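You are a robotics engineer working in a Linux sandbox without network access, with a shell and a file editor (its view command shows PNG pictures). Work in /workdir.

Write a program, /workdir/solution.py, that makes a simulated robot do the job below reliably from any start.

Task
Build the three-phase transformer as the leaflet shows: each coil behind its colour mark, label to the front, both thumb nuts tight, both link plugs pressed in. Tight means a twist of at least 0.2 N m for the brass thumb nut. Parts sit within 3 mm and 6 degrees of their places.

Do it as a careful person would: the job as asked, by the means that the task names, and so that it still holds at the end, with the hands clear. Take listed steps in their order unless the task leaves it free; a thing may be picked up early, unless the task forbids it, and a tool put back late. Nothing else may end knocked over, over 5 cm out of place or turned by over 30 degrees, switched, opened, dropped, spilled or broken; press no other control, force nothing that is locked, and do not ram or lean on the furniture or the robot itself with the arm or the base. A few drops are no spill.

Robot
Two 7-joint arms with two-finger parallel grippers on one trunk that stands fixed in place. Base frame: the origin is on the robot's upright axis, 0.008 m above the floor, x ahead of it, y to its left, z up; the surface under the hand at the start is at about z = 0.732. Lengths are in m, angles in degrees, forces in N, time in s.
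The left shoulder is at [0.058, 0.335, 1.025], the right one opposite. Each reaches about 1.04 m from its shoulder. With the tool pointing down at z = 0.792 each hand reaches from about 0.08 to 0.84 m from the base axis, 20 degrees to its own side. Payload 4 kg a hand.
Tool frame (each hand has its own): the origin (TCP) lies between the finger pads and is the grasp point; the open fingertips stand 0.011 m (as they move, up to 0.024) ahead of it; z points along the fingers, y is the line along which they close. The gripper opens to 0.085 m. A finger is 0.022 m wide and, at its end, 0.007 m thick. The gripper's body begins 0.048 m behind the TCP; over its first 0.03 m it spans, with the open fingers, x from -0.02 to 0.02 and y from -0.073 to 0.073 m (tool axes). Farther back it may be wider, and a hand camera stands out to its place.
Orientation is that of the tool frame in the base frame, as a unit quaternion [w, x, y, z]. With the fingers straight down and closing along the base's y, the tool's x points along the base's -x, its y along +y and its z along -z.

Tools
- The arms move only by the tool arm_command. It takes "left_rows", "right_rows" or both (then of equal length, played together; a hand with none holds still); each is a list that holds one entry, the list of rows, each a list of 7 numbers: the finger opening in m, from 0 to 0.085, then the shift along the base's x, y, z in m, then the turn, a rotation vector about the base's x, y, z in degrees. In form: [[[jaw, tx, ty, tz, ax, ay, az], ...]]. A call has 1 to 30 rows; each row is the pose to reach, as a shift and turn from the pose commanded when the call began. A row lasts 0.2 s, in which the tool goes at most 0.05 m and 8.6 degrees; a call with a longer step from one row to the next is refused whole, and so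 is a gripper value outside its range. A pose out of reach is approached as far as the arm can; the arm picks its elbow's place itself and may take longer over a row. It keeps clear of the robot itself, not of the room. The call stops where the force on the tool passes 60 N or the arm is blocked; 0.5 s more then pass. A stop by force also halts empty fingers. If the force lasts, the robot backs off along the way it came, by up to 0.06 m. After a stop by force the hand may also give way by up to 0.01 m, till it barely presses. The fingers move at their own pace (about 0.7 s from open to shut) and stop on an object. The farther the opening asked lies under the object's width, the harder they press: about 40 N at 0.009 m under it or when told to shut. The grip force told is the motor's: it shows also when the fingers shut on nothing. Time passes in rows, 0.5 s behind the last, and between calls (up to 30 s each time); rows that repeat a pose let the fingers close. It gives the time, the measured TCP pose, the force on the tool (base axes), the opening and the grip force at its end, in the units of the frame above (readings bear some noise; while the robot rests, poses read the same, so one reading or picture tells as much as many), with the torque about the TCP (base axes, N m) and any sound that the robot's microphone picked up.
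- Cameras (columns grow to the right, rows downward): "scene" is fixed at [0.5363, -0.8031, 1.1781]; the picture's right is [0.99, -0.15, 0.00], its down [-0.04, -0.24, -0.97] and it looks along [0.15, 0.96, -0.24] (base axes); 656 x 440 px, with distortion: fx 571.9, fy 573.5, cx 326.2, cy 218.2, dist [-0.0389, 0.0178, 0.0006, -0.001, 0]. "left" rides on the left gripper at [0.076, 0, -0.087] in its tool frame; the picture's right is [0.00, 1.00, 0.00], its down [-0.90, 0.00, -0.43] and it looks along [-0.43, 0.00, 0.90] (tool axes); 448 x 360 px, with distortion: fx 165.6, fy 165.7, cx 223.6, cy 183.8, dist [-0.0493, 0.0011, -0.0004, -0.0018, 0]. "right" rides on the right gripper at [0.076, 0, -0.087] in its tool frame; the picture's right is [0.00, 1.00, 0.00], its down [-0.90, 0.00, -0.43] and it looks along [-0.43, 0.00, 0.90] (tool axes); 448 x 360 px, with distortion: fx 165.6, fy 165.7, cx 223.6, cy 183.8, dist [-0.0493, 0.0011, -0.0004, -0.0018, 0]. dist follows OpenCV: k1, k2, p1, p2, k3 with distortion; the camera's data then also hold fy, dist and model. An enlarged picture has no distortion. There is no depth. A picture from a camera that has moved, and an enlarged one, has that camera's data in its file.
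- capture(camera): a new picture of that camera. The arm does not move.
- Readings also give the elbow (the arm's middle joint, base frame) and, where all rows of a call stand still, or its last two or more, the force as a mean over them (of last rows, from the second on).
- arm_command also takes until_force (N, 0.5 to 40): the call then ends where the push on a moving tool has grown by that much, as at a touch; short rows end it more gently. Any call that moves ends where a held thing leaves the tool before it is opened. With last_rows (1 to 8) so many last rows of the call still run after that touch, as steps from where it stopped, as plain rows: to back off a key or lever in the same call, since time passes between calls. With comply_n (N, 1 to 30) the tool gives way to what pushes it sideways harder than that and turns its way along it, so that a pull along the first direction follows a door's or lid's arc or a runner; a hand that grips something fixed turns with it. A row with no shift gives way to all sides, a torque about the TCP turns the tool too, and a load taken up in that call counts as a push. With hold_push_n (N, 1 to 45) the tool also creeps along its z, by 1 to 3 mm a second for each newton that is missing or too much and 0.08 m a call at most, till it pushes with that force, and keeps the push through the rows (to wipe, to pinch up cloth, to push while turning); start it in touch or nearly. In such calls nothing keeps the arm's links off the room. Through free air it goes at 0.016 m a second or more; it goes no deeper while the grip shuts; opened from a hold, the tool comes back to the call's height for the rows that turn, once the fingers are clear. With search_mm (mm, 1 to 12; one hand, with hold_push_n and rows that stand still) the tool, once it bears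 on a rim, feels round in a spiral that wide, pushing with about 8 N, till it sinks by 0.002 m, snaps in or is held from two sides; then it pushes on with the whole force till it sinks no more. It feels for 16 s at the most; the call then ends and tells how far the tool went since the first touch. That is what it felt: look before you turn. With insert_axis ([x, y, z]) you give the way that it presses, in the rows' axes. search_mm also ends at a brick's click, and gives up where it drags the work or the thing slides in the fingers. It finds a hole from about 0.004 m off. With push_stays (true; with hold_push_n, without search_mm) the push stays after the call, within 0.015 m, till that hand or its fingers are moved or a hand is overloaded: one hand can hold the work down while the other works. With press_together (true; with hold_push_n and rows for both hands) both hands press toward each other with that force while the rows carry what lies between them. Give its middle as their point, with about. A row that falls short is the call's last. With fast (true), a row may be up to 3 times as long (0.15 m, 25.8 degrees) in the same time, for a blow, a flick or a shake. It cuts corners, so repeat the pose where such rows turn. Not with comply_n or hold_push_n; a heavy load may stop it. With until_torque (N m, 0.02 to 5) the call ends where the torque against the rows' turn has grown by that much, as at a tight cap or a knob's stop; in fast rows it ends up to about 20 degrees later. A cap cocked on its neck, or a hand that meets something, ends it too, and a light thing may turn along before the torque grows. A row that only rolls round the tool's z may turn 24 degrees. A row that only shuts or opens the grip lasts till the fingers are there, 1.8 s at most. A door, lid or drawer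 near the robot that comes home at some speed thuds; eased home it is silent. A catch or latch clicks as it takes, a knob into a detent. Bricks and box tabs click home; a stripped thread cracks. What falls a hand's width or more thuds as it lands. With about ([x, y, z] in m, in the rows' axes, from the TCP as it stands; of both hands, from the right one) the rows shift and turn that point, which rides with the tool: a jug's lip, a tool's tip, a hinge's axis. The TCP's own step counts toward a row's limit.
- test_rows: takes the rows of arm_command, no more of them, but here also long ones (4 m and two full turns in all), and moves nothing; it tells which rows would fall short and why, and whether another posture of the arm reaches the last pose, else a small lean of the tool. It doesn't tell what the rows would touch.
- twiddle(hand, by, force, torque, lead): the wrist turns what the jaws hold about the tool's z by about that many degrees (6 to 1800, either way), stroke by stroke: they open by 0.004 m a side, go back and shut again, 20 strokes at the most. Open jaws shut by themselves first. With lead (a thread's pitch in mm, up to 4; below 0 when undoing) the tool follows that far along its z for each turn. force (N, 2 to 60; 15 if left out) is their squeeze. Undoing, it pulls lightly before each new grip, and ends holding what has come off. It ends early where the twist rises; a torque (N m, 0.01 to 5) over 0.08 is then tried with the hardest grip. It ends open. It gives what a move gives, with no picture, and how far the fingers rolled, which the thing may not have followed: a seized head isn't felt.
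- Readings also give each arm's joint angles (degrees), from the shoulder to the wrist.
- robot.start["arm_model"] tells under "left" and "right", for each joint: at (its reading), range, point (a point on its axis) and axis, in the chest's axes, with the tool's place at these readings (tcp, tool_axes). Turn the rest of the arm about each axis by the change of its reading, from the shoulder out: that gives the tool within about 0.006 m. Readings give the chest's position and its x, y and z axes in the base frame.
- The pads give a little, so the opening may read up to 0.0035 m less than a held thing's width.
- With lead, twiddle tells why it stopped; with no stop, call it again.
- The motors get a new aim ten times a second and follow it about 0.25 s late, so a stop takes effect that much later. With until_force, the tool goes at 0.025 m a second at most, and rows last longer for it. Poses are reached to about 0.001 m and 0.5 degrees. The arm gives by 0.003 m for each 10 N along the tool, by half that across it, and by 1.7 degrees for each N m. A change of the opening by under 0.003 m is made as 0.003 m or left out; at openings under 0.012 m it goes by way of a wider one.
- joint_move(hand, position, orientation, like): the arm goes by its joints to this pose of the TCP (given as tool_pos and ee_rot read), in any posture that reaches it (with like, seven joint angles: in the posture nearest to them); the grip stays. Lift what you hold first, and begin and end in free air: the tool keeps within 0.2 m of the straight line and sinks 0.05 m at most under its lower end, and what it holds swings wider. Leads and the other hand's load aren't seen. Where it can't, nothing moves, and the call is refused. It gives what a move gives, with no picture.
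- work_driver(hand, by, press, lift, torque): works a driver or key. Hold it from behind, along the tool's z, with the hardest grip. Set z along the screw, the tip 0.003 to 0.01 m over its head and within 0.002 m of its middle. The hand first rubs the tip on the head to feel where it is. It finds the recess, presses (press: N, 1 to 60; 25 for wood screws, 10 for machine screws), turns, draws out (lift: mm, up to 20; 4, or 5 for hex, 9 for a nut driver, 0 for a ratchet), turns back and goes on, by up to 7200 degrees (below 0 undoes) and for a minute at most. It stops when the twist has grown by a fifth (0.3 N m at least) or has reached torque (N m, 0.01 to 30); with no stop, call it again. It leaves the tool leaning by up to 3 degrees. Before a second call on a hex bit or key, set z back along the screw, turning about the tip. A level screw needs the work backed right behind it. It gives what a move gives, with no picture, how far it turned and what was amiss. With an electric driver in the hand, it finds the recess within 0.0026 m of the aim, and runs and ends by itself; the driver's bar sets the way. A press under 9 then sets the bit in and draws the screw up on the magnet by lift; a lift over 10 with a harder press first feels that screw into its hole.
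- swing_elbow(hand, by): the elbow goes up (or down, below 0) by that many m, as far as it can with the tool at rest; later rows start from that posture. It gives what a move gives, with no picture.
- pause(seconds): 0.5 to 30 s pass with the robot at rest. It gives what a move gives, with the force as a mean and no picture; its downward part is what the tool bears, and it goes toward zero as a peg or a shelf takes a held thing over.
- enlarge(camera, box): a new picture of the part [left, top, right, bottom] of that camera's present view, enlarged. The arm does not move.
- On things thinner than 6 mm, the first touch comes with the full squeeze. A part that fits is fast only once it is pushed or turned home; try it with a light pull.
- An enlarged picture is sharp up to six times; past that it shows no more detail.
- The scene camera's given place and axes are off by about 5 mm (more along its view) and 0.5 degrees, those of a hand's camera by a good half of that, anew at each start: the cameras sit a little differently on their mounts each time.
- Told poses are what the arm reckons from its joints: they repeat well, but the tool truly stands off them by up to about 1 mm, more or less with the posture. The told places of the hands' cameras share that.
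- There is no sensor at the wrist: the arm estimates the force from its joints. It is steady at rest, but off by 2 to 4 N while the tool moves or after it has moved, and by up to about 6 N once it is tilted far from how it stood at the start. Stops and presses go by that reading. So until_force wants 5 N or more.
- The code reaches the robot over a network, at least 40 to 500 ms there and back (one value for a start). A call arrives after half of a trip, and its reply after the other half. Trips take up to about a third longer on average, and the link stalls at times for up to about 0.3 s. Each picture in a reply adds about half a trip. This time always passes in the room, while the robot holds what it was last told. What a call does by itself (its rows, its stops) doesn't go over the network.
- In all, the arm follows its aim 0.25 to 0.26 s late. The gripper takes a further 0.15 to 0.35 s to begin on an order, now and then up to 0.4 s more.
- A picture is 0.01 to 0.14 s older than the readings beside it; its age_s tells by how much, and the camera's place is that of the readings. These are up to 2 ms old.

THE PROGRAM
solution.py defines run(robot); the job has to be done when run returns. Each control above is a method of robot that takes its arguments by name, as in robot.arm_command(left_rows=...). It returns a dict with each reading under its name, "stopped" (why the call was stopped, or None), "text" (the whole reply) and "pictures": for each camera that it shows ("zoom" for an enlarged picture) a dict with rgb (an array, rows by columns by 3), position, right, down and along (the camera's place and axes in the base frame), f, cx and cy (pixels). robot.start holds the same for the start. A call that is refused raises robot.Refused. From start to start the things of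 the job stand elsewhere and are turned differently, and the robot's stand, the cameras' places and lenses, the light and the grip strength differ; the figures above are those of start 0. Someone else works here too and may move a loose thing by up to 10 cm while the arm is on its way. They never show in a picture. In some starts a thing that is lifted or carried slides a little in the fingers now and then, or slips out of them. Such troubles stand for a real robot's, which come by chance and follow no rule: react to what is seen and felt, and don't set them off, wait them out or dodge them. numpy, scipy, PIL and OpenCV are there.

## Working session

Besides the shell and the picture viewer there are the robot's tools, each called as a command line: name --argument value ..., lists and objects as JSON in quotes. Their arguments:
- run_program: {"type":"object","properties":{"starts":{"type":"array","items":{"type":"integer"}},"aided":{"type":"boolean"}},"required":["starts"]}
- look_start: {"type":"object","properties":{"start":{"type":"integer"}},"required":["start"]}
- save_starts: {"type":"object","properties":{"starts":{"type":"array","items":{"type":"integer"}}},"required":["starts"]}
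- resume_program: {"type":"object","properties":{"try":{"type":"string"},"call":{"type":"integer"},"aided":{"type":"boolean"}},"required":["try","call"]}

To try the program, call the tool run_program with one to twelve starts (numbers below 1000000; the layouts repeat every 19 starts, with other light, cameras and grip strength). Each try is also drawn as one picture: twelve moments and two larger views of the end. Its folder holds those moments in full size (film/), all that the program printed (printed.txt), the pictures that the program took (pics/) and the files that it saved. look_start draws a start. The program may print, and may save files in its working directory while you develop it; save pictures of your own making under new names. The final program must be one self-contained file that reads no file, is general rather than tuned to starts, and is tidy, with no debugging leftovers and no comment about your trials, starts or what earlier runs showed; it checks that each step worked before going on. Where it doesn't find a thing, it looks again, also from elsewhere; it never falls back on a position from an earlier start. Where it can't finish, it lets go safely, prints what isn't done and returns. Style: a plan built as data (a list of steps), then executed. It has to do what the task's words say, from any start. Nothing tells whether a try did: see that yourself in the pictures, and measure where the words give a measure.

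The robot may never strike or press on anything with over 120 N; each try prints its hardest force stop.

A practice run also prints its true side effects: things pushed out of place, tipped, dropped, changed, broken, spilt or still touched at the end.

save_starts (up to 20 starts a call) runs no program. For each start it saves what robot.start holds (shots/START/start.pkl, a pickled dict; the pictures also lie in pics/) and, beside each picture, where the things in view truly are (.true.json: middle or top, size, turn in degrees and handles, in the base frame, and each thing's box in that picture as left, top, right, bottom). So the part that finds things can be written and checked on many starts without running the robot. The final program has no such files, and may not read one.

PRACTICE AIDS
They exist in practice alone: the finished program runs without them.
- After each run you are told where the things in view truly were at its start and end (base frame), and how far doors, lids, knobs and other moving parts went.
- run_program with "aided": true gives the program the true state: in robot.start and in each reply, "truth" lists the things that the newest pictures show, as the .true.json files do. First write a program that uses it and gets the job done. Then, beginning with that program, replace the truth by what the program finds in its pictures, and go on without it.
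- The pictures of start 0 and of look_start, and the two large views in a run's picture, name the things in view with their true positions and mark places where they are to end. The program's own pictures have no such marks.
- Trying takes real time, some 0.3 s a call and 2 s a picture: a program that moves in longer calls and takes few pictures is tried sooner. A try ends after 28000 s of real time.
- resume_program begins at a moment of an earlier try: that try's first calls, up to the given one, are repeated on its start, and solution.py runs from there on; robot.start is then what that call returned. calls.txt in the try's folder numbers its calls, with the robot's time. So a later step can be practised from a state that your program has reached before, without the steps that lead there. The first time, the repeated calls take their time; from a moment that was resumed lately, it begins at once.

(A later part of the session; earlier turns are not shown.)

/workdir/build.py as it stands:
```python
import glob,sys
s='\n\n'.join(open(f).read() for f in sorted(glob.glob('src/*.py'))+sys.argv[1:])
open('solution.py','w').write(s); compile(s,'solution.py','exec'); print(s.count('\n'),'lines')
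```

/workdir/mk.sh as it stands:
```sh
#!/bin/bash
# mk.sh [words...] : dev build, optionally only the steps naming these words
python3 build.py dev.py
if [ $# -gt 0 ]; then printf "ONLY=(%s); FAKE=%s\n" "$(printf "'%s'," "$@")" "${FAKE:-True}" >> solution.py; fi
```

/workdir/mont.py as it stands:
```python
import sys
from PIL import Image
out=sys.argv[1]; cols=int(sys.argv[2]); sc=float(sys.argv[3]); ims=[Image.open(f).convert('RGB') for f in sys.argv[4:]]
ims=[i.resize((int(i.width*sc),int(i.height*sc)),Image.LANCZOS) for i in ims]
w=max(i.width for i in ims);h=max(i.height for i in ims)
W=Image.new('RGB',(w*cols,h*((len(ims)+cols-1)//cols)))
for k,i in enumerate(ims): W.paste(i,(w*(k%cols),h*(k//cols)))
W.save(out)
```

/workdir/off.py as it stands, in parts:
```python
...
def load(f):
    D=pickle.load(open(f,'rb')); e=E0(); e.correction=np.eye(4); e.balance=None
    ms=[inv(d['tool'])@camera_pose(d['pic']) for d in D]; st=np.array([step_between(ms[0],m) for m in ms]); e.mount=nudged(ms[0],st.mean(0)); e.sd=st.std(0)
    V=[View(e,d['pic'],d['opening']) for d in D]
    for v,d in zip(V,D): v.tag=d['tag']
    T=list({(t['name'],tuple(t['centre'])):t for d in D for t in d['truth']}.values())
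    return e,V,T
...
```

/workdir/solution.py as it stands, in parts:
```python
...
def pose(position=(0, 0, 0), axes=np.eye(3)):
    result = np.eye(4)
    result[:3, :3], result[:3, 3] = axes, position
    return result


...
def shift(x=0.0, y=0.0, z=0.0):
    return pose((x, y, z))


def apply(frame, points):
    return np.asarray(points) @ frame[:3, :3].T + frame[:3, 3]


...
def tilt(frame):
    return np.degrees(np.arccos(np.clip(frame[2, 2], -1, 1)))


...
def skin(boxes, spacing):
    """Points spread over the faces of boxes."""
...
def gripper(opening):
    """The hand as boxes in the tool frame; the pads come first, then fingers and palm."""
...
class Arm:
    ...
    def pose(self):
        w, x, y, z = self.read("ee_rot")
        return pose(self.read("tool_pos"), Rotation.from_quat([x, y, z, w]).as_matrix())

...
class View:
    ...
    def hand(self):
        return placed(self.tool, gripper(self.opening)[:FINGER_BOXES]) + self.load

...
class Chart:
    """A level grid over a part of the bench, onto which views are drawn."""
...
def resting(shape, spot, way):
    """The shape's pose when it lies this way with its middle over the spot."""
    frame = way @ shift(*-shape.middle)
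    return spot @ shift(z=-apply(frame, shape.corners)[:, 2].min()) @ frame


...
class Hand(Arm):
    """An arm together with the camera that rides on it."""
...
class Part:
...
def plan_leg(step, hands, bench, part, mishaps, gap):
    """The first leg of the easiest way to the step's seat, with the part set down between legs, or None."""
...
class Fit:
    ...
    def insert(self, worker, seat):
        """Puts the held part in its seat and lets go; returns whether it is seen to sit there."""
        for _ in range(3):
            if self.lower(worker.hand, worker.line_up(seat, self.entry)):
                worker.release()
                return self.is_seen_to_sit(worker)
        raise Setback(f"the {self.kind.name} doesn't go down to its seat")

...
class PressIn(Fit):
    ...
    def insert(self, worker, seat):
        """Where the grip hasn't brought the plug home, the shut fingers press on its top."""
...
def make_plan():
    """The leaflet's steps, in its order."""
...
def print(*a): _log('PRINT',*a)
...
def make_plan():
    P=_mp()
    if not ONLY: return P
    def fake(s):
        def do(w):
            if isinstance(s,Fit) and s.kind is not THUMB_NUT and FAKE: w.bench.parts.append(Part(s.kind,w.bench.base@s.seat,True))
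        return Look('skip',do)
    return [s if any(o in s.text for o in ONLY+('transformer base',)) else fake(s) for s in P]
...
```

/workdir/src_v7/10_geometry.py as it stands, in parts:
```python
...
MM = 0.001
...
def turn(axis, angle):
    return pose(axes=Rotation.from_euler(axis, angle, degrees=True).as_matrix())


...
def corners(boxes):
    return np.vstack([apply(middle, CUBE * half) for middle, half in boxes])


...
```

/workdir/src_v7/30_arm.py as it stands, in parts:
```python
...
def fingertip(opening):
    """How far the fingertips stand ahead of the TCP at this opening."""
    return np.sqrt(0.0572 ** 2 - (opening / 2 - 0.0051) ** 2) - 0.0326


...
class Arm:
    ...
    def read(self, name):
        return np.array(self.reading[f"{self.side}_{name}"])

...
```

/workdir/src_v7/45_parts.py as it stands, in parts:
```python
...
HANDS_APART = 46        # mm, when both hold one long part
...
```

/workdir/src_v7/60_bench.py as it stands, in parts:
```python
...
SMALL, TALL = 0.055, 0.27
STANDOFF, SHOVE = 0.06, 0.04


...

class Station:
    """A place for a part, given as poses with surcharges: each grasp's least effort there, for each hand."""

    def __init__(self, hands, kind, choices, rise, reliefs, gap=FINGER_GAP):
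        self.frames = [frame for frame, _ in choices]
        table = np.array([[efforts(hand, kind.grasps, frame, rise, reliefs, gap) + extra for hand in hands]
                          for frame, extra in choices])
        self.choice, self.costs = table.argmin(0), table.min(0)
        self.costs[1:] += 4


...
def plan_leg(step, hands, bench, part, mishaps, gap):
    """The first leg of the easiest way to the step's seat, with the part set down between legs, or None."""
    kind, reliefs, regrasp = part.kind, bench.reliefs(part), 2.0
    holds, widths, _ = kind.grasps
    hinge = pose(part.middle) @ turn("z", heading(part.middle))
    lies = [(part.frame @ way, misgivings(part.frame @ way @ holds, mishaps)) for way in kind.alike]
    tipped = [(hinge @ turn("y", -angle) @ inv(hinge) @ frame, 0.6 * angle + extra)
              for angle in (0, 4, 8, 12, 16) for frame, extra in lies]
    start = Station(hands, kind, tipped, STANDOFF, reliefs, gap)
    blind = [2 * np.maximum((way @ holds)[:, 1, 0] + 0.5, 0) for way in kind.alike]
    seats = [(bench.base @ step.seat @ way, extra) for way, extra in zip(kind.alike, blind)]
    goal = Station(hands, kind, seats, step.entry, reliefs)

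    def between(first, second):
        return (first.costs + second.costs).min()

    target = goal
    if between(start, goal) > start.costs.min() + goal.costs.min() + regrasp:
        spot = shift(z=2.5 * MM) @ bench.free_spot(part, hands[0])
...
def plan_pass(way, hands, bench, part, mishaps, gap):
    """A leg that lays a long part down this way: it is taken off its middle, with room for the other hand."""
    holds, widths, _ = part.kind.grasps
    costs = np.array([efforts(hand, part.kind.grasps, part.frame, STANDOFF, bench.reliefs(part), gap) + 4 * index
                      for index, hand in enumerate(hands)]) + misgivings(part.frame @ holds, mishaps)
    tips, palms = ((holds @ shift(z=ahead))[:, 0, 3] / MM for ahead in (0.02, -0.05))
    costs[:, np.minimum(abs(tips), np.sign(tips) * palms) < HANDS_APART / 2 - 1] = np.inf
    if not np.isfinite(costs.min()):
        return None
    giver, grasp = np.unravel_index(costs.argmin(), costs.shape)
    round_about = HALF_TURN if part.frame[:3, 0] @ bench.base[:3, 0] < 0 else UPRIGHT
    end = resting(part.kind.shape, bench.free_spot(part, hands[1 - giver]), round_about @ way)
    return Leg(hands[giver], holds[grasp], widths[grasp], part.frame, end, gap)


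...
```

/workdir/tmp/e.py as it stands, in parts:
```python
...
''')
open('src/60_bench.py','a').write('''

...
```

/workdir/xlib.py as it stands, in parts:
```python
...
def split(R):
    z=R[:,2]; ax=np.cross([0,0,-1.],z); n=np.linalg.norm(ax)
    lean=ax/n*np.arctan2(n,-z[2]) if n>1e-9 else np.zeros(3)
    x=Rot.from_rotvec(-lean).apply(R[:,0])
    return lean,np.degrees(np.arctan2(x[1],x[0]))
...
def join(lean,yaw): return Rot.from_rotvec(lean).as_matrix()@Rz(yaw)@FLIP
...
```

```bash
cd /workdir && sed -n '/===== put the clamp bar/,$p' runs/060_start3024/log.txt | grep -v -E "recognise [a-z ]+ (-|0\.[0-7])" | cut -c1-260 | head -60; grep -E "^\[[0-9]+ .*mount" runs/060_start3024/log.txt; awk '$1>=160 && $1<=180' runs/060_start3024/joints.txt
```

```text
[150 p53 t220] ===== put the clamp bar over the yoke
[156 p55 t227] recognise clamp bar 1.74 col 0.96 at [752.4 315.4 753.8] err [ 0.4 -1.6  7.8] dyaw -180 tilt 175/0
[156 p55 t227] recognise clamp bar 1.89 col 0.97 at [751.8 316.4 745.3] err [-0.2 -0.6 -0.7] dyaw -180 tilt 0/0
[156 p55 t227] leg left last tips [ 0.   0.  11.8] w 0.033 | pick lean 4 roll -88 tipped 180 | put lean 0 roll -76 2.1s
[159 p56 t237] follow clamp bar 1.97 col 0.98 step(tool) [-0.1 -0.1  0.3 -0.1 -0.2 -0.1] at [751.9 316.4 745. ] err [-0.1 -0.6 -1. ] dyaw 0 tilt 0/0
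[162 p56 t244] grip 21.0 -> 21.6 0.2 F [ 0.3 -1.6  4.1]
[162 p56 t244] PRINT Could not put the clamp bar over the yoke: the fingers missed the clamp bar
[163 p56 t245] grip 31.6 -> 31.5 0.1 F [-0.5 -1.9  3.5]
[170 p58 t253] recognise clamp bar 1.52 col 0.88 at [764.9 316.5 756.2] err [-0.1  0.5 10.2] dyaw 1 tilt 180/0
[170 p58 t253] recognise clamp bar 1.80 col 0.89 at [764.8 316.4 745.2] err [-0.2  0.4 -0.8] dyaw 1 tilt 0/0
[170 p58 t253] leg left last tips [-0.6  0.  11.7] w 0.033 | pick lean 15 roll 93 tipped 16 | put lean 7 roll -75 0.4s
[173 p59 t262] follow clamp bar 1.75 col 0.93 step(tool) [-0.2  0.   0.4  0.4 -0.1  0. ] at [764.9 316.2 744.8] err [-0.1  0.2 -1.2] dyaw 1 tilt 0/0
[176 p59 t269] grip 21.0 -> 20.4 0.1 F [-0.1 -0.1  3.1]
[176 p59 t269] DISOWN clamp bar at [764.9 316.2 744.8] err [-0.1  0.2 -1.2] dyaw 1 tilt 0/0
[176 p59 t269] PRINT Could not put the clamp bar over the yoke: the fingers missed the clamp bar
[177 p59 t270] grip 30.4 -> 30.9 0.3 F [ 0.9 -1.4  0.8]
[196 p65 t292] survey
[202 p67 t299] recognise clamp bar 1.09 col 0.12 at [770.4 316.3 745.2] err [-0.6 -0.7 -0.8] dyaw 0 tilt 0/0
[202 p67 t299] nothing at [769.8 316.3 745.6]
[208 p69 t306] recognise clamp bar 1.07 col 0.15 at [770.3 316.7 745.3] err [-0.7 -0.3 -0.7] dyaw -180 tilt 0/0
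[208 p69 t306] nothing at [791.4 220.7 745.6]
[214 p71 t313] recognise clamp bar 0.85 col 0.10 at [771.2 315.6 753.9] err [ 0.2 -1.4  7.9] dyaw -180 tilt 175/0
[214 p71 t313] nothing at [769.8 316.3 745.6]
[220 p73 t321] recognise clamp bar 1.10 col 0.16 at [770.5 316.5 745.4] err [-0.5 -0.5 -0.6] dyaw 0 tilt 0/0
[220 p73 t321] nothing at [791.4 220.7 745.6]
[220 p73 t321] PRINT Could not put the clamp bar over the yoke: no loose clamp bar is in sight
[221 p73 t324] grip 40.3 -> 40.5 0.1 F [ 0.6 -0.9  0. ]
[228 p75 t331] recognise clamp bar 1.86 col 0.94 at [770.5 316.6 745.2] err [-0.5 -0.4 -0.8] dyaw -180 tilt 0/0
[228 p75 t331] recognise clamp bar 1.86 col 0.94 at [770.5 316.6 745.1] err [-0.5 -0.4 -0.9] dyaw 0 tilt 0/0
[228 p75 t331] leg left last tips [-0.6  0.  11.7] w 0.033 | pick lean 15 roll -88 tipped 16 | put lean 8 roll -76 0.4s
[231 p76 t340] follow clamp bar 1.77 col 0.93 step(tool) [ 0.   0.   0.6 -0.  -0.1 -0.1] at [770.6 316.5 744.6] err [-0.4 -0.5 -1.4] dyaw 1 tilt 0/0
[234 p76 t346] grip 21.0 -> 20.7 0.5 F [ 0.5 -0.6  2.2]
[234 p76 t346] DISOWN clamp bar at [770.6 316.5 744.6] err [-0.4 -0.5 -1.4] dyaw 1 tilt 0/0
[234 p76 t346] PRINT Could not put the clamp bar over the yoke: the fingers missed the clamp bar
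[235 p76 t348] grip 30.7 -> 30.9 0.1 F [0.1 0.3 1.9]
[255 p82 t372] survey
[261 p84 t379] recognise clamp bar 0.84 col 0.12 at [776.  315.4 753.8] err [-1.  -1.6  7.8] dyaw -0 tilt 175/0
[261 p84 t379] nothing at [775.8 316.4 745.6]
[267 p86 t385] recognise clamp bar 1.00 col 0.15 at [776.4 316.2 745.4] err [-0.6 -0.8 -0.6] dyaw -0 tilt 0/0
[267 p86 t385] nothing at [794.3 404.7 745.6]
[273 p88 t393] recognise clamp bar 0.85 col 0.11 at [777.2 315.7 753.8] err [ 0.2 -1.3  7.8] dyaw 180 tilt 175/0
[273 p88 t393] nothing at [775.8 316.4 745.6]
[279 p90 t399] recognise clamp bar 0.85 col 0.13 at [776.2 314.6 745.5] err [-0.8 -2.4 -0.5] dyaw -0 tilt 180/0
[279 p90 t399] nothing at [794.3 404.7 745.6]
[279 p90 t399] PRINT Could not put the clamp bar over the yoke: no loose clamp bar is in sight
[280 p90 t402] grip 40.9 -> 40.8 0.1 F [ 2.1 -2.2 -1.8]
[287 p92 t410] recognise clamp bar 1.57 col 0.90 at [776.  316.5 756. ] err [-1.  -0.5 10. ] dyaw 180 tilt 176/0
[287 p92 t410] recognise clamp bar 1.91 col 0.93 at [776.5 316.6 745.2] err [-0.5 -0.4 -0.8] dyaw 180 tilt 0/0
[287 p92 t410] leg left last tips [-0.6  0.  11.7] w 0.033 | pick lean 15 roll 91 tipped 180 | put lean 7 roll -75 4.5s
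[290 p93 t422] follow clamp bar 1.72 col 0.92 step(tool) [-0.2  0.1  0.6  0.5 -0.1 -0.1] at [776.8 316.4 744.7] err [-0.2 -0.6 -1.3] dyaw -0 tilt 0/0
[293 p93 t429] grip 21.0 -> 20.7 0.1 F [-0.1 -0.2  2.1]
[293 p93 t429] DISOWN clamp bar at [776.8 316.4 744.7] err [-0.2 -0.6 -1.3] dyaw -0 tilt 0/0
[293 p93 t429] PRINT Could not put the clamp bar over the yoke: the fingers missed the clamp bar
[294 p93 t430] grip 30.7 -> 30.9 0.0 F [0.2 0.6 0.4]
[313 p99 t452] survey
[319 p101 t459] recognise clamp bar 1.04 col 0.10 at [782.2 316.5 745.3] err [-0.8 -0.5 -0.7] dyaw -0 tilt 0/0
[319 p101 t459] nothing at [781.8 316.5 745.6]
[325 p103 t466] recognise clamp bar 1.07 col 0.10 at [782.3 316.4 745.4] err [-0.7 -0.6 -0.6] dyaw 180 tilt 0/0
[325 p103 t466] nothing at [781.8 316.5 745.6]
[325 p103 t466] PRINT Could not put the clamp bar over the yoke: no loose clamp bar is in sight
[38 p12 t44] mount left [0.63, -2.19, 2.71, -0.08, 0.02, 0.35] base [551.4 214.7 738.1] -89.1 0.02
160 arm_command left [-7.8, 63.5, -30.3, 45.9, 30.4, 72.6, 74.5] [0.746, 0.3159, 0.8324]
161 arm_command left [-8.0, 68.4, -30.7, 47.1, 33.1, 67.4, 73.0] [0.7505, 0.3155, 0.7725]
162 arm_command left [-8.1, 68.0, -30.8, 47.3, 33.1, 67.2, 73.0] [0.7513, 0.3152, 0.7759]
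163 arm_command left [-8.2, 67.9, -30.8, 47.6, 33.1, 67.0, 72.9] [0.7503, 0.3153, 0.775]
164 arm_command left [-7.7, 64.4, -31.4, 44.2, 31.5, 73.6, 74.6] [0.7505, 0.3156, 0.8329]
166 arm_command left [-1.0, 49.8, -17.0, 56.9, 13.5, 75.0, -12.3] [0.6739, 0.2635, 0.9086]
169 arm_command left [-11.0, 49.9, -16.6, 56.6, 13.1, 75.1, -1.8] [0.6774, 0.3732, 0.9088]
172 arm_command left [2.3, 51.6, 3.9, 68.5, -6.4, 45.2, -87.7] [0.7423, 0.3162, 0.8302]
174 arm_command left [2.3, 51.6, 3.9, 68.5, -6.4, 45.2, -87.7] [0.7423, 0.3162, 0.8302]
175 arm_command left [1.8, 58.6, 3.7, 64.9, -7.3, 42.4, -86.9] [0.7584, 0.3175, 0.771]
176 arm_command left [1.9, 58.4, 3.8, 65.0, -7.3, 42.5, -87.0] [0.7584, 0.3174, 0.7734]
177 arm_command left [1.9, 58.4, 3.7, 65.1, -7.3, 42.2, -87.0] [0.7582, 0.3174, 0.7716]
178 arm_command left [2.2, 53.9, 4.5, 63.0, -7.2, 49.0, -87.4] [0.7579, 0.3172, 0.8316]
180 arm_command left [-30.2, 19.4, -8.9, 81.8, 3.0, 79.4, -9.8] [0.4658, 0.5098, 1.0528]
```

```bash
cd /workdir && ls runs/060_start3024/ | grep -E "relief|rec_015" ; python3 mont.py tmp/m.png 2 1.1 runs/060_start3024/relief_0156.png runs/060_start3024/relief_0170.png; grep -h -E "\] leg (left|right)" runs/05[3-8]_*/log.txt runs/04*/log.txt 2>/dev/null | grep "w 0.033" | sed -E 's/.*tips \[([^]]*)\].*pick lean ([0-9]+).*/\1 lean \2/' | awk '{print $3, "lean", $5}' | sort -n | uniq -c; cat src/10_geometry.py | sed -n 1,105p
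```

```text
rec_0156_72.pkl
rec_0156_73.pkl
relief_0044.png
relief_0071.png
relief_0099.png
relief_0128.png
relief_0156.png
relief_0170.png
relief_0228.png
relief_0287.png
relief_0354.png
relief_0401.png
relief_0448.png
     14 3.2 lean 0
      1 3.3 lean 8
      1 5.4 lean 4
      2 7.5 lean 22
      1 7.5 lean 30
      1 9.6 lean 0
      1 9.6 lean 14
      3 9.6 lean 4
      1 11.5 lean 27
      1 11.6 lean 34
      1 11.7 lean 8
      1 11.8 lean 4
      1 13.4 lean 34
# ---------------------------------------------------------------------------
# Geometry. A pose is a 4 x 4 matrix; lengths are in metres, angles in degrees.
# ---------------------------------------------------------------------------

MM = 0.001
UP = np.array([0.0, 0.0, 1.0])
CUBE = np.array(list(itertools.product((-1.0, 1.0), repeat=3)))


def pose(position=(0, 0, 0), axes=np.eye(3)):
    result = np.eye(4)
    result[:3, :3], result[:3, 3] = axes, position
    return result


def turn(axis, angle):
    return pose(axes=Rotation.from_euler(axis, angle, degrees=True).as_matrix())


def shift(x=0.0, y=0.0, z=0.0):
    return pose((x, y, z))


def apply(frame, points):
    return np.asarray(points) @ frame[:3, :3].T + frame[:3, 3]


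def nudged(frame, step):
    """The pose shifted by step[:3] and turned in place by the rotation vector step[3:] (rad)."""
    return pose(frame[:3, 3] + step[:3], Rotation.from_rotvec(step[3:]).as_matrix() @ frame[:3, :3])


def step_between(first, second):
    spin = Rotation.from_matrix(second[:3, :3] @ first[:3, :3].T).as_rotvec()
    return np.r_[second[:3, 3] - first[:3, 3], spin]


def apart(first, second):
    """Distance and angle between two poses."""
    step = step_between(first, second)
    return norm(step[:3]), np.degrees(norm(step[3:]))


def wrap(angle):
    return (angle + 180.0) % 360.0 - 180.0


def heading(vector):
    return np.degrees(np.arctan2(vector[1], vector[0]))


def tilt(frame):
    return np.degrees(np.arccos(np.clip(frame[2, 2], -1, 1)))


def swing(source, target):
    """The shortest rotation vector that takes one unit vector to another."""
    axis = np.cross(source, target)
    return axis / max(norm(axis), 1e-12) * np.arctan2(norm(axis), np.dot(source, target))


def box(x, y, z):
    """A box from its three ranges in mm, as (pose of its middle, half sizes)."""
    ranges = np.array([x, y, z], float) * MM
    return pose(ranges.mean(1)), np.abs(ranges[:, 1] - ranges[:, 0]) / 2


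def placed(frame, boxes):
    return [(frame @ middle, half) for middle, half in boxes]


def corners(boxes):
    return np.vstack([apply(middle, CUBE * half) for middle, half in boxes])


def skin(boxes, spacing):
    """Points spread over the faces of boxes."""
    result = []
    for middle, half in boxes:
        ticks = [np.linspace(-1, 1, int(np.ceil(2 * size / spacing)) + 1) for size in half]
        grid = np.stack(np.meshgrid(*ticks), -1).reshape(-1, 3)
        result.append(apply(middle, grid[np.abs(grid).max(1) == 1] * half))
    return np.vstack(result)


def clearance(points, boxes):
    """Each point's distance from the nearest box (below 0 inside it)."""
    result = np.ones(len(points))
    for middle, half in boxes:
        over = np.abs((points - middle[:3, 3]) @ middle[:3, :3]) - half
        result = np.minimum(result, norm(np.maximum(over, 0), axis=1) + np.minimum(over.max(1), 0))
    return result


def hidden(eye, points, boxes, margin=0.0):
    """Which points have a box, grown by the margin, between them and the eye."""
    result = np.zeros(len(points), bool)
    for middle, half in boxes:
        origin = (eye - middle[:3, 3]) @ middle[:3, :3]
        rays = (points - eye) @ middle[:3, :3] + 1e-12
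        size = np.maximum(half + margin, 0)
        first, second = (-size - origin) / rays, (size - origin) / rays
        enter, leave = np.minimum(first, second).max(1), np.maximum(first, second).min(1)
        result |= (enter < leave) & (enter < 1) & (leave > 0)
    return result
```

View /workdir/tmp/m.png

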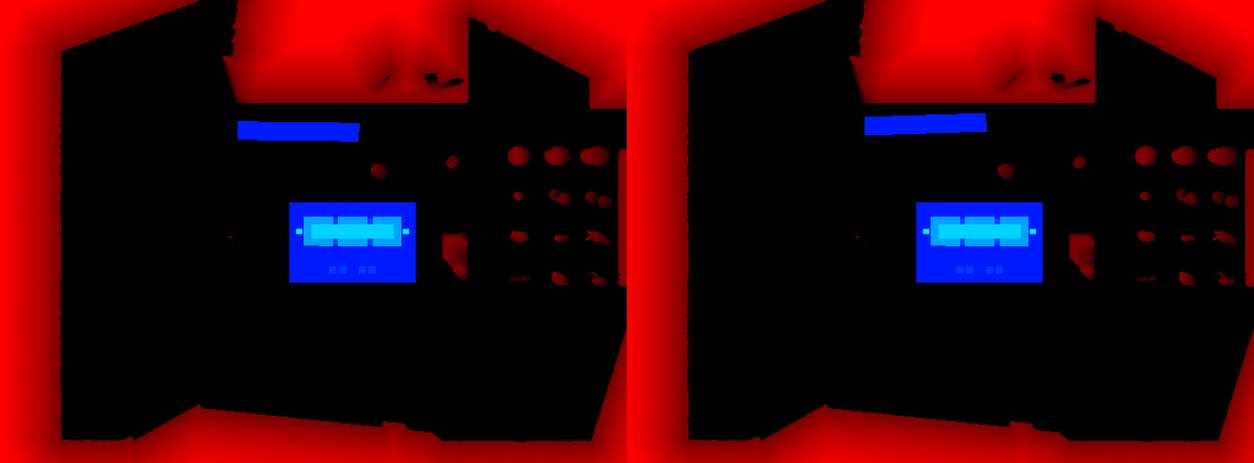

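```bash
cd /workdir && grep -E "grip 21|stop: [^N]" runs/060_start3024/log.txt | tail -12 | cut -c1-200; python3 - <<'E'
import re
p='src/60_bench.py'; s=open(p).read()
s=s.replace('''STANDOFF, SHOVE = 0.06, 0.04
''','''STANDOFF, SHOVE, LEAST_BITE = 0.06, 0.04, 6 * MM
''')
s=s.replace('''class Station:
''','''def too_shallow(tools, widths, part):
    """Which grasps leave a fingertip so high that it may pass over the part's top."""
    higher_tip = tools[:, 2, 3] + fingertip(widths) * tools[:, 2, 2] + widths / 2 * abs(tools[:, 2, 1])
    return higher_tip > corners(part.solids)[:, 2].max() - LEAST_BITE


class Station:
''')
old=s[s.index("    tipped = [(hinge"):s.index("    blind = [")]
new='''    tipped = [(hinge @ turn("y", -angle) @ inv(hinge) @ frame, 0.6 * angle + extra)
              for angle in (0, 4, 8, 12, 16) for frame, extra in lies]
    tipped = [(frame, np.where(too_shallow(frame @ holds, widths, part), np.inf, extra)) for frame, extra in tipped]
    start = Station(hands, kind, tipped, STANDOFF, reliefs, gap)
'''
s=s.replace(old,new)
s=s.replace('''    costs[:, np.minimum(abs(tips), np.sign(tips) * palms) < HANDS_APART / 2 - 1] = np.inf
''','''    costs[:, np.minimum(abs(tips), np.sign(tips) * palms) < HANDS_APART / 2 - 1] = np.inf
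    costs[:, too_shallow(part.frame @ holds, widths, part)] = np.inf
''')
open(p,'w').write(s)
E
diff src/60_bench.py src_v7/60_bench.py; cat xlib.py | head -40; grep -l plan_leg t*.py; grep -n -A12 "^BAR\b\|^NUT\b\|^PLUG\b" src/20_shapes.py | head -70
```

```text
[62 p21 t91]   arm_command {'until_force': 8} | stop: row 17 (left hand): TOUCH |  [570.8 277.3 829.1] F [-0.3, -1.6, -2.2] M [0.1, 0.0, 0.04] w 0.0516 43.5
[90 p31 t133]   arm_command {'until_force': 8} | stop: row 17 (left hand): TOUCH |  [571.9 215.3 808.9] F [2.0, -1.5, -3.3] M [0.16, 0.35, -0.01] w 0.0513 43.3
[118 p41 t177]   arm_command {'until_force': 8} | stop: row 17 (left hand): TOUCH |  [572.4 152.7 808.7] F [-0.1, -1.1, -1.4] M [0.11, 0.04, -0.02] w 0.0513 42.9
[147 p52 t216]   arm_command {'until_force': 8} | stop: row 3 (left hand): TOUCH |  [571.  215.7 858.9] F [0.9, -0.4, -5.1] M [0.13, 0.17, 0.02] w 0.024 44.1
[162 p56 t244] grip 21.0 -> 21.6 0.2 F [ 0.3 -1.6  4.1]
[176 p59 t269] grip 21.0 -> 20.4 0.1 F [-0.1 -0.1  3.1]
[234 p76 t346] grip 21.0 -> 20.7 0.5 F [ 0.5 -0.6  2.2]
[293 p93 t429] grip 21.0 -> 20.7 0.1 F [-0.1 -0.2  2.1]
[360 p110 t539] grip 21.0 -> 21.3 0.1 F [ 1.5  0.6 -1.2]
[407 p123 t612] grip 21.0 -> 21.3 0.0 F [ 0.4 -1.6  0.4]
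[454 p136 t683] grip 21.0 -> 21.3 0.1 F [ 1.7 -0.6  1.2]
6c6
< STANDOFF, SHOVE, LEAST_BITE = 0.06, 0.04, 6 * MM
---
> STANDOFF, SHOVE = 0.06, 0.04
214,219d213
< def too_shallow(tools, widths, part):
<     """Which grasps leave a fingertip so high that it may pass over the part's top."""
<     higher_tip = tools[:, 2, 3] + fingertip(widths) * tools[:, 2, 2] + widths / 2 * abs(tools[:, 2, 1])
<     return higher_tip > corners(part.solids)[:, 2].max() - LEAST_BITE
< 
< 
253d246
<     tipped = [(frame, np.where(too_shallow(frame @ holds, widths, part), np.inf, extra)) for frame, extra in tipped]
288d280
<     costs[:, too_shallow(part.frame @ holds, widths, part)] = np.inf
import numpy as np, pickle, time, os
from scipy.spatial.transform import Rotation as Rot, Slerp
from PIL import Image
def q2R(q): return Rot.from_quat([q[1],q[2],q[3],q[0]]).as_matrix()
def R2q(R):
    x,y,z,w=Rot.from_matrix(R).as_quat(); return [w,x,y,z]
def Rz(a): return Rot.from_euler('z',a,degrees=True).as_matrix()
def Ry(a): return Rot.from_euler('y',a,degrees=True).as_matrix()
def Rx(a): return Rot.from_euler('x',a,degrees=True).as_matrix()
DOWN=np.diag([-1.,1,-1])
class H:
    def __init__(s,robot,side):
        s.r=robot; s.side=side; s.last=robot.start; s.jaw=0.085; s.n=0
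        s.p=np.array(s.last[side+'_tool_pos']); s.R=q2R(s.last[side+'_ee_rot'])
    def sync(s):
        s.p=np.array(s.last[s.side+'_tool_pos']); s.R=q2R(s.last[s.side+'_ee_rot'])
    def go(s,p=None,R=None,jaw=None,step=0.04,ang=8,hold=0,**kw):
        p=s.p if p is None else np.array(p,float); R=s.R if R is None else R
        if jaw is not None: s.jaw=jaw
        rv=Rot.from_matrix(R@s.R.T).as_rotvec(degrees=True); d=p-s.p
        n=int(max(1,np.ceil(np.linalg.norm(d)/step),np.ceil(np.linalg.norm(rv)/ang)))
        k=0
        while k<n:
            m=min(30-hold,n-k)
            rows=[[s.jaw,*(d*(i+1)/n),*(rv*(i+1)/n)] for i in range(m)]
            k+=m
            if k==n: rows+= [rows[-1]]*hold
            s.last=s.r.arm_command(**{s.side+'_rows':[[list(map(float,r)) for r in rows]]},**kw)
            if s.last['stopped']:
                print('STOPPED',s.last['stopped']); s.sync(); return s.last
        s.p=p;s.R=R
        return s.last
    def show(s,tag=''):
        l=s.last;k=s.side
        print(tag,'t',l['time'],'cmd',np.round(s.p,4),'pos',l[k+'_tool_pos'],'rerr',np.round(Rot.from_matrix(q2R(l[k+'_ee_rot'])@s.R.T).as_rotvec(degrees=True),2),'F',l[k+'_contact_force'],'M',l[k+'_moment'],'w',l[k+'_grip_width'],l[k+'_grip_force'],'J',l[k+'_joint angles'])
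    def save(s,name,r,key):
        pic=r['pictures'][key]
        pickle.dump({k:v for k,v in r.items() if k!='pictures'}|{'pic':pic},open(name+'.pkl','wb'))
        Image.fromarray(pic['rgb']).save(name+'.png'); return pic
    def cap(s,name,cam=None):
191:NUT, PLUG = nut_shape(), plug_shape()
192-STUDS = [box((x - r, x + r), (CORE_Y - r, CORE_Y + r), (14, top))
193-         for x in (-STUD_X, STUD_X) for r, top in ((5, 112), (3, STUD_TOP))]
```

```bash
cd /workdir && python3 build.py && cp solution.py tmp/new_sol.py && cp final_v7.py tmp/old_sol.py && cat > t25.py <<'E'
import sys,pickle,glob,types,numpy as np
sys.path.insert(0,'tmp')
import new_sol as N, old_sol as O
from multiprocessing import Pool
st=pickle.load(open(sorted(glob.glob('shots/*/start.pkl'))[0],'rb'))
def setup(S,upto):
    r=types.SimpleNamespace(start=st); hands=[S.Hand(r,'left'),S.Hand(r,'right')]
    b=object.__new__(S.Bench); base=S.shift(.5514,.2147,.7381)@S.turn('z',-89.1)
    b.base,b.level,b.parts=base,base[2,3],[]
    b.chart=S.Chart(base,(-0.64,0.5),(-0.4,0.44)); b.origin=S.pose(b.chart.points[0,0],base[:3,:3])
    P=b.chart.points; b.clutter=np.float32(S.SMALL*((P[...,0]>.804)&(P[...,1]<.425)&(P[...,1]>.0)|(P[...,0]<.25)))
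    plan=[s for s in S.make_plan() if isinstance(s,S.Fit)]
    for s in plan[:upto]: b.parts.append(S.Part(s.kind,base@s.seat,True))
    return hands,b,plan[upto]
def one(a):
    upto,x,y,yaw,ri=a; out=[]
    for S in (O,N):
        hands,b,step=setup(S,upto); k=step.kind; way=(k.rests+k.perches)[ri]
        p=S.Part(k,S.resting(k.shape,S.shift(x,y,b.level),S.turn('z',yaw)@way)); b.parts.append(p)
        leg=S.plan_leg(step,hands,b,p,[],S.FINGER_GAP) or S.plan_leg(step,hands,b,p,[],S.NARROW_GAP)
        if not leg: out.append('NONE'); continue
        T=leg.start@leg.hold; tip=T[2,3]+S.fingertip(leg.width)*T[2,2]+leg.width/2*abs(T[2,1])
        pts=S.apply(T,S.skin(S.gripper(leg.width+.01),.005)); real=((.804+(pts[:,2]-b.level)/1.7-pts[:,0])[pts[:,1]<.425]).min(initial=1)
        out.append(f"{leg.hand.side[0]} {'last' if leg.last else 'via '} lean {180-S.tilt(T):2.0f} side {np.degrees(np.arcsin(abs(T[2,1]))):2.0f} bite {(S.corners(p.solids)[:,2].max()-tip)*1e3:5.1f} room {real*1e3:4.0f}")
    return f"{k.name:11s} {a[1:]}".ljust(42)+' | '.join(out)
cases=[(4,x,.317,yaw,0) for x in (.72,.74,.752,.765,.775) for yaw in (90,)]+[(4,.735,.3,75,0),(4,.84,.6,100,0),(4,.86,.55,60,0),(4,.86,.55,110,0),(4,.85,.55,20,0)]
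cases+=[(3,.77,.3,90,0),(3,.86,.55,105,0),(3,.88,.55,105,0),(1,.76,.3,0,0),(1,.88,.55,10,0)]
cases+=[(5,x,y,0,r) for x,y in ((.775,.2),(.86,.55),(.88,.55),(.84,-.05)) for r in (0,1,2)]
cases+=[(7,x,y,yaw,r) for x,y in ((.765,.2),(.86,.55)) for r in (0,2) for yaw in (0,90)]
with Pool(4) as P: print('\n'.join(P.map(one,cases)))
E
nproc; time python3 t25.py
```

```text
2103 lines
2
clamp bar   (0.72, 0.317, 90, 0)          l last lean  0 side  0 bite  11.8 room   56 | l last lean  0 side  0 bite  11.8 room   56
clamp bar   (0.74, 0.317, 90, 0)          l last lean  0 side  0 bite  11.8 room   36 | l last lean  0 side  0 bite  11.8 room   36
clamp bar   (0.752, 0.317, 90, 0)         l last lean  4 side  4 bite   2.2 room   31 | l last lean  8 side  7 bite   7.5 room   28
clamp bar   (0.765, 0.317, 90, 0)         l last lean 16 side 15 bite  -0.8 room   24 | l last lean  8 side  7 bite   7.5 room   15
clamp bar   (0.775, 0.317, 90, 0)         l last lean 15 side 15 bite  -0.9 room   14 | l last lean  8 side  7 bite   7.5 room    5
clamp bar   (0.735, 0.3, 75, 0)           l last lean  8 side  0 bite   9.6 room   42 | l last lean  8 side  0 bite   9.6 room   42
clamp bar   (0.84, 0.6, 100, 0)           NONE | NONE
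clamp bar   (0.86, 0.55, 60, 0)           l last lean 30 side  0 bite   7.5 room   39 | l last lean 30 side  0 bite   7.5 room   39
clamp bar   (0.86, 0.55, 110, 0)          NONE | NONE
clamp bar   (0.85, 0.55, 20, 0)           l last lean 23 side  0 bite   7.5 room 1000 | l last lean 23 side  0 bite   7.5 room 1000
iron yoke   (0.77, 0.3, 90, 0)            l last lean 12 side 11 bite   3.5 room   25 | l last lean 15 side 15 bite   8.9 room   22
iron yoke   (0.86, 0.55, 105, 0)          NONE | NONE
iron yoke   (0.88, 0.55, 105, 0)          NONE | NONE
green coil  (0.76, 0.3, 0, 0)             l last lean  0 side  0 bite  40.1 room   42 | l last lean  0 side  0 bite  40.1 room   42
green coil  (0.88, 0.55, 10, 0)           l last lean 22 side  0 bite  15.6 room 1000 | l last lean 22 side  0 bite  15.6 room 1000
thumb nut   (0.775, 0.2, 0, 0)            l last lean 15 side  0 bite  11.3 room   22 | l last lean 15 side  0 bite  11.3 room   22
thumb nut   (0.775, 0.2, 0, 1)            l via  lean 52 side  0 bite   4.9 room   16 | l via  lean  8 side  0 bite  12.5 room   15
thumb nut   (0.775, 0.2, 0, 2)            l via  lean 19 side 19 bite   7.9 room   18 | l via  lean 19 side 19 bite   7.9 room   18
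thumb nut   (0.86, 0.55, 0, 0)            l last lean 22 side  0 bite   9.2 room 1000 | l last lean 22 side  0 bite   9.2 room 1000
thumb nut   (0.86, 0.55, 0, 1)            l via  lean 52 side  0 bite   4.9 room  349 | l via  lean 22 side  0 bite   9.7 room 1000
thumb nut   (0.86, 0.55, 0, 2)            l last lean 43 side 18 bite   3.8 room    6 | l via  lean 18 side 18 bite   9.9 room 1000
thumb nut   (0.88, 0.55, 0, 0)            l last lean 30 side  0 bite   9.0 room 1000 | l last lean 30 side  0 bite   9.0 room 1000
thumb nut   (0.88, 0.55, 0, 1)            l via  lean 52 side  0 bite   4.9 room  329 | l via  lean 30 side  0 bite   8.7 room 1000
thumb nut   (0.88, 0.55, 0, 2)            l via  lean 22 side 22 bite   7.4 room 1000 | l via  lean 22 side 22 bite   7.4 room 1000
thumb nut   (0.84, -0.05, 0, 0)           l last lean 45 side  0 bite   6.2 room  -49 | l last lean 45 side  0 bite   6.2 room  -49
thumb nut   (0.84, -0.05, 0, 1)           l via  lean 52 side  0 bite   4.9 room  -40 | l via  lean 38 side  0 bite   6.2 room  -40
thumb nut   (0.84, -0.05, 0, 2)           l via  lean 27 side 23 bite   5.2 room  -46 | l via  lean 27 side 23 bite   7.0 room  -48
link plug   (0.765, 0.2, 0, 0)            l via  lean 16 side 15 bite   0.5 room   23 | l via  lean  4 side  4 bite   7.5 room   14
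link plug   (0.765, 0.2, 90, 0)           l via  lean  8 side  0 bite   8.5 room   27 | l via  lean  8 side  0 bite   8.5 room   27
link plug   (0.765, 0.2, 0, 2)            l via  lean 30 side  0 bite  20.9 room   30 | l via  lean 30 side  0 bite  20.9 room   30
link plug   (0.765, 0.2, 90, 2)           l via  lean  4 side  4 bite  11.8 room   31 | l via  lean  4 side  4 bite  11.8 room   31
link plug   (0.86, 0.55, 0, 0)            NONE | NONE
link plug   (0.86, 0.55, 90, 0)           l via  lean 22 side  0 bite   6.5 room 1000 | l via  lean 22 side  0 bite   6.5 room 1000
link plug   (0.86, 0.55, 0, 2)            l via  lean 45 side  0 bite  19.9 room 1000 | l via  lean 45 side  0 bite  19.9 room 1000
link plug   (0.86, 0.55, 90, 2)           NONE | NONE
real	1m55.435s
user	3m26.977s
sys	0m10.263s
```

```bash
cd /workdir && awk '$2>600 && $2<800' runs/059_start3030/calls.txt | grep -v test_rows | awk '{printf "%s:%s:%s ", $1,$2,substr($4,1,3)}'; echo; python3 - <<'E'
import glob,json
calls=[l.split() for l in open('runs/059_start3030/calls.txt')]
en=[c for c in calls if c[-1]=='enlarge']
fs=sorted(glob.glob('runs/059_start3030/pics/*_zoom.json'),key=lambda f:int(f.split('/')[-1].split('_')[0]))
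print(len(en),len(fs))
for c,f in zip(en,fs):
    if 600<float(c[1])<800: j=json.load(open(f)); print(c[0],c[1],f.split('/')[-1],j['position'],j['along'],j['f'])
E
```

```text
277:609.7:arm 278:609.8:enl 279:612.0:arm 280:615.6:arm 281:617.2:arm 282:619.6:arm 284:624.6:arm 285:626.2:arm 286:626.3:enl 287:626.5:enl 288:630.0:arm 289:633.2:arm 290:634.8:arm 291:636.5:arm 293:639.9:arm 294:640.0:enl 296:642.4:arm 297:642.5:enl 299:652.5:arm 300:652.6:enl 302:656.0:arm 303:656.1:enl 305:686.9:arm 306:687.0:enl 307:689.1:arm 308:692.7:arm 309:694.5:arm 310:696.3:arm 311:697.9:arm 312:699.7:arm 314:704.1:arm 315:704.2:enl 317:706.7:arm 318:706.8:enl 320:711.2:arm 321:711.3:enl 323:714.5:arm 324:714.6:enl 326:717.8:arm 327:717.9:enl 329:721.0:arm 330:721.1:enl 332:724.3:arm 333:724.5:enl 335:727.7:arm 336:727.8:enl 338:734.6:arm 339:736.5:arm 340:736.6:enl 342:739.1:arm 343:739.2:enl 345:767.8:arm 346:767.9:enl 348:770.3:arm 349:770.4:enl 351:785.5:arm 352:785.6:enl 354:788.0:arm 355:788.1:enl 
388 388
278 609.8 318_zoom.json [0.7394, -0.0151, 0.9016] [-0.3264, -0.4899, -0.8084] 984.4
286 626.3 326_zoom.json [0.3662, 0.0088, 0.9105] [-0.0132, 0.5423, -0.8401] 675.8
287 626.5 327_zoom.json [0.3661, 0.0088, 0.9104] [-0.013, 0.5426, -0.8399] 301.1
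294 640.0 335_zoom.json [0.3315, 0.0595, 0.9992] [-0.3469, 0.2573, -0.9019] 499.3
297 642.5 338_zoom.json [0.3976, 0.1473, 0.9987] [-0.3451, 0.2606, -0.9017] 495.8
300 652.6 341_zoom.json [0.2665, 0.0008, 1.0208] [-0.3106, 0.2997, -0.902] 904.2
303 656.1 344_zoom.json [0.4606, 0.2029, 1.0003] [-0.3111, 0.2998, -0.9018] 877.4
306 687.0 348_zoom.json [0.3646, 0.1245, 0.9401] [0.007, -0.3341, -0.9425] 975.8
315 704.2 357_zoom.json [0.3297, 0.0571, 1.0072] [-0.3377, 0.2669, -0.9027] 505.2
318 706.8 360_zoom.json [0.3969, 0.1452, 1.0066] [-0.3446, 0.2615, -0.9017] 496.2
321 711.3 363_zoom.json [0.4686, 0.6512, 1.1398] [-0.3688, -0.2258, -0.9017] 254.7
324 714.6 366_zoom.json [0.5044, 0.3593, 1.1405] [-0.4259, 0.0333, -0.9041] 254.7
327 717.9 369_zoom.json [0.5361, 0.0471, 1.1399] [-0.3409, 0.2618, -0.9029] 254.7
330 721.1 373_zoom.json [0.7422, 0.067, 1.1388] [-0.3323, 0.1588, -0.9297] 254.7
333 724.5 376_zoom.json [0.7627, 0.3594, 1.1401] [-0.4304, 0.025, -0.9023] 254.7
336 727.8 379_zoom.json [0.7051, 0.6508, 1.1396] [-0.3727, -0.1483, -0.916] 254.7
340 736.6 383_zoom.json [0.6899, -0.1389, 0.9942] [-0.3058, 0.2017, -0.9306] 505.2
343 739.2 386_zoom.json [0.7497, -0.0456, 0.9951] [-0.3068, 0.1985, -0.9308] 500.6
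346 767.9 390_zoom.json [0.6746, -0.1969, 0.9922] [-0.2409, 0.1782, -0.954] 500.2
349 770.4 393_zoom.json [0.7413, -0.1091, 0.9929] [-0.2411, 0.1808, -0.9535] 501.1
352 785.6 396_zoom.json [0.5111, 0.2261, 1.0096] [-0.425, 0.0519, -0.9036] 500.2
355 788.1 399_zoom.json [0.5244, 0.3352, 1.0092] [-0.4256, 0.0515, -0.9035] 500.6
```

```bash
cd /workdir && P=runs/059_start3030/pics; python3 mont.py tmp/m.png 4 0.65 $P/318_zoom.png $P/326_zoom.png $P/327_zoom.png $P/335_zoom.png $P/341_zoom.png $P/348_zoom.png $P/357_zoom.png $P/366_zoom.png; python3 - <<'E'
import glob,json
calls=[l.split() for l in open('runs/059_start3030/calls.txt')]
en=[c for c in calls if c[-1]=='enlarge']
fs=sorted(glob.glob('runs/059_start3030/pics/*_zoom.json'),key=lambda f:int(f.split('/')[-1].split('_')[0]))
for c,f in zip(en,fs):
    if 470<float(c[1])<612: j=json.load(open(f)); print(c[0],c[1],f.split('/')[-1],j['position'],j['along'],j['f'])
E
```

```text
225 477.9 261_zoom.json [0.7251, -0.0213, 0.9951] [-0.3932, 0.1717, -0.9033] 500.2
228 480.5 264_zoom.json [0.7702, 0.0795, 0.9953] [-0.3932, 0.1716, -0.9033] 501.1
231 497.8 268_zoom.json [0.8064, 0.0128, 0.9205] [-0.3016, 0.0761, -0.9503] 984.4
242 516.1 279_zoom.json [0.7049, -0.0139, 1.0073] [-0.3921, 0.1779, -0.9026] 504.3
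245 518.7 282_zoom.json [0.7505, 0.0877, 1.007] [-0.3935, 0.1754, -0.9024] 500.6
248 523.2 286_zoom.json [0.5312, 0.5482, 1.1406] [-0.3668, -0.2224, -0.9033] 254.7
251 526.5 289_zoom.json [0.4954, 0.2405, 1.1396] [-0.4314, 0.0295, -0.9017] 254.7
254 529.9 292_zoom.json [0.4626, -0.0472, 1.1397] [-0.3415, 0.2601, -0.9031] 254.7
257 533.1 295_zoom.json [0.6885, -0.0415, 1.1391] [-0.328, 0.1608, -0.9309] 254.7
260 536.4 298_zoom.json [0.7571, 0.2405, 1.1398] [-0.4322, 0.0177, -0.9016] 254.7
263 539.8 301_zoom.json [0.749, 0.539, 1.1394] [-0.3727, -0.1446, -0.9166] 254.7
266 546.0 304_zoom.json [0.6521, -0.1477, 0.9951] [-0.3532, 0.2482, -0.9021] 499.3
269 548.5 307_zoom.json [0.7165, -0.0581, 0.9951] [-0.3532, 0.2481, -0.902] 500.6
272 574.6 311_zoom.json [0.6291, -0.2202, 1.0042] [-0.3175, 0.0048, -0.9482] 897.0
275 577.9 314_zoom.json [0.7105, 0.0343, 0.9983] [-0.4223, 0.0819, -0.9028] 877.4
278 609.8 318_zoom.json [0.7394, -0.0151, 0.9016] [-0.3264, -0.4899, -0.8084] 984.4
```

View /workdir/tmp/m.png

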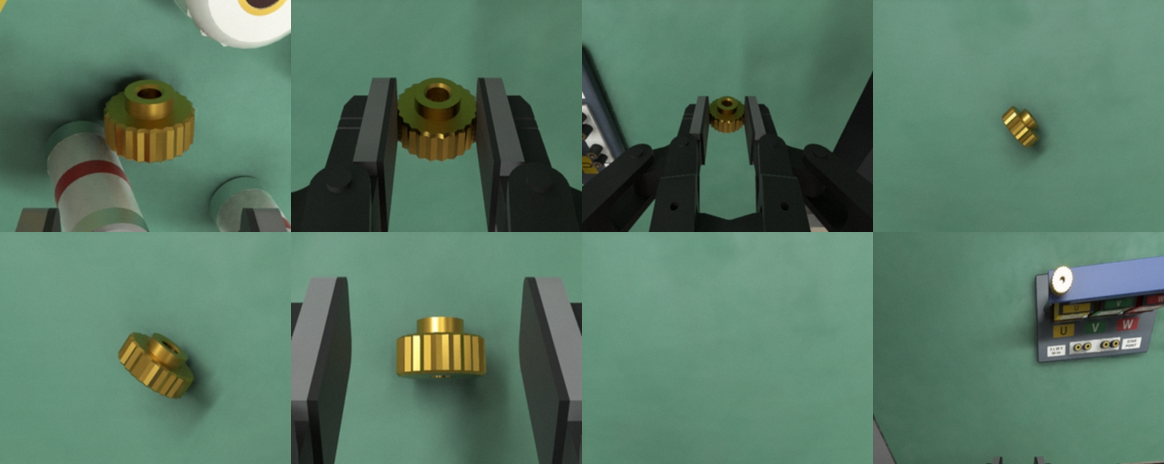

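```bash
cd /workdir && grep -h -E "\] leg (left|right) via" runs/05[3-8]_*/log.txt runs/04*/log.txt 2>/dev/null | sed -E 's/.*leg (left|right) via \[ *([^]]*)\].*/\1 \2/' | awk '{printf "%s %d %d\n",$1,int($2/20)*20,int($3/50)*50}' | sort | uniq -c | awk '{printf "%s×(%s %s,%s) ",$1,$2,$3,$4}'; echo; grep -h -c "held thing left" runs/0[45]*/printed.txt | paste -sd+ | bc;  grep -h "Could not.*held thing left" runs/0[45]*/log.txt | sed -E 's/.*Could not [a-z]+ the (left |right )?([a-z]+ [a-z]+).*/\2/' | sort | uniq -c
```

```text
2×(left 340,50) 3×(left 360,100) 2×(left 400,150) 2×(left 400,200) 2×(left 420,200) 1×(left 420,250) 1×(left 420,300) 1×(left 460,150) 2×(left 460,350) 1×(left 480,150) 2×(left 500,250) 2×(left 500,300) 
      1 clamp bar
      1 green coil
     10 link plug
      2 thumb nut
      6 yellow coil
      3 yoke onbash: bc: command not found
```

```bash
cd /workdir && python3 - <<'E'
import glob,re,collections
top={'0.033':15,'0.024':24,'0.052':52,'0.026':16,'0.031':34,'0.013':34}
D=collections.defaultdict(set); seen=collections.Counter()
for f in sorted(glob.glob('runs/0[345]*/log.txt')):
    run=int(f[5:8])
    if run<36: continue
    L=int(re.search(r'start(\d+)',f)[1])%19; seen[L]+=1
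    for l in open(f):
        m=re.search(r'leg (\w+) (last|via).* tips \[([^\]]*)\] w ([\d.]+) \| pick lean (\d+).*tipped (\d+)',l)
        if m and m[4] in top and m[2]=='last':
            z=float(m[3].split()[2]); b=top[m[4]]-z
            if b<7.5 or int(m[6]) in (4,8,12,16): D[L].add(f"w{m[4][3:]} bite{b:.1f} lean{m[5]}")
for L in range(19): print(L,seen[L],sorted(D[L]))
E
./mk.sh
```

```text
0 3 []
1 8 ['w33 bite5.8 lean37']
2 4 []
3 1 ['w33 bite3.2 lean4']
4 5 []
5 3 ['w33 bite5.4 lean0']
6 4 ['w31 bite7.8 lean43', 'w33 bite3.5 lean33']
7 1 []
8 2 []
9 5 ['w33 bite5.4 lean0', 'w33 bite5.6 lean30']
10 2 []
11 2 []
12 6 []
13 6 []
14 7 ['w33 bite5.4 lean4', 'w33 bite9.6 lean4']
15 5 []
16 2 []
17 8 ['w33 bite1.6 lean34', 'w33 bite3.4 lean34', 'w33 bite3.5 lean27']
18 3 ['w24 bite5.8 lean7', 'w24 bite5.8 lean8', 'w24 bite8.9 lean4', 'w33 bite3.3 lean8', 'w33 bite5.4 lean14', 'w33 bite5.4 lean4']
2211 lines
```

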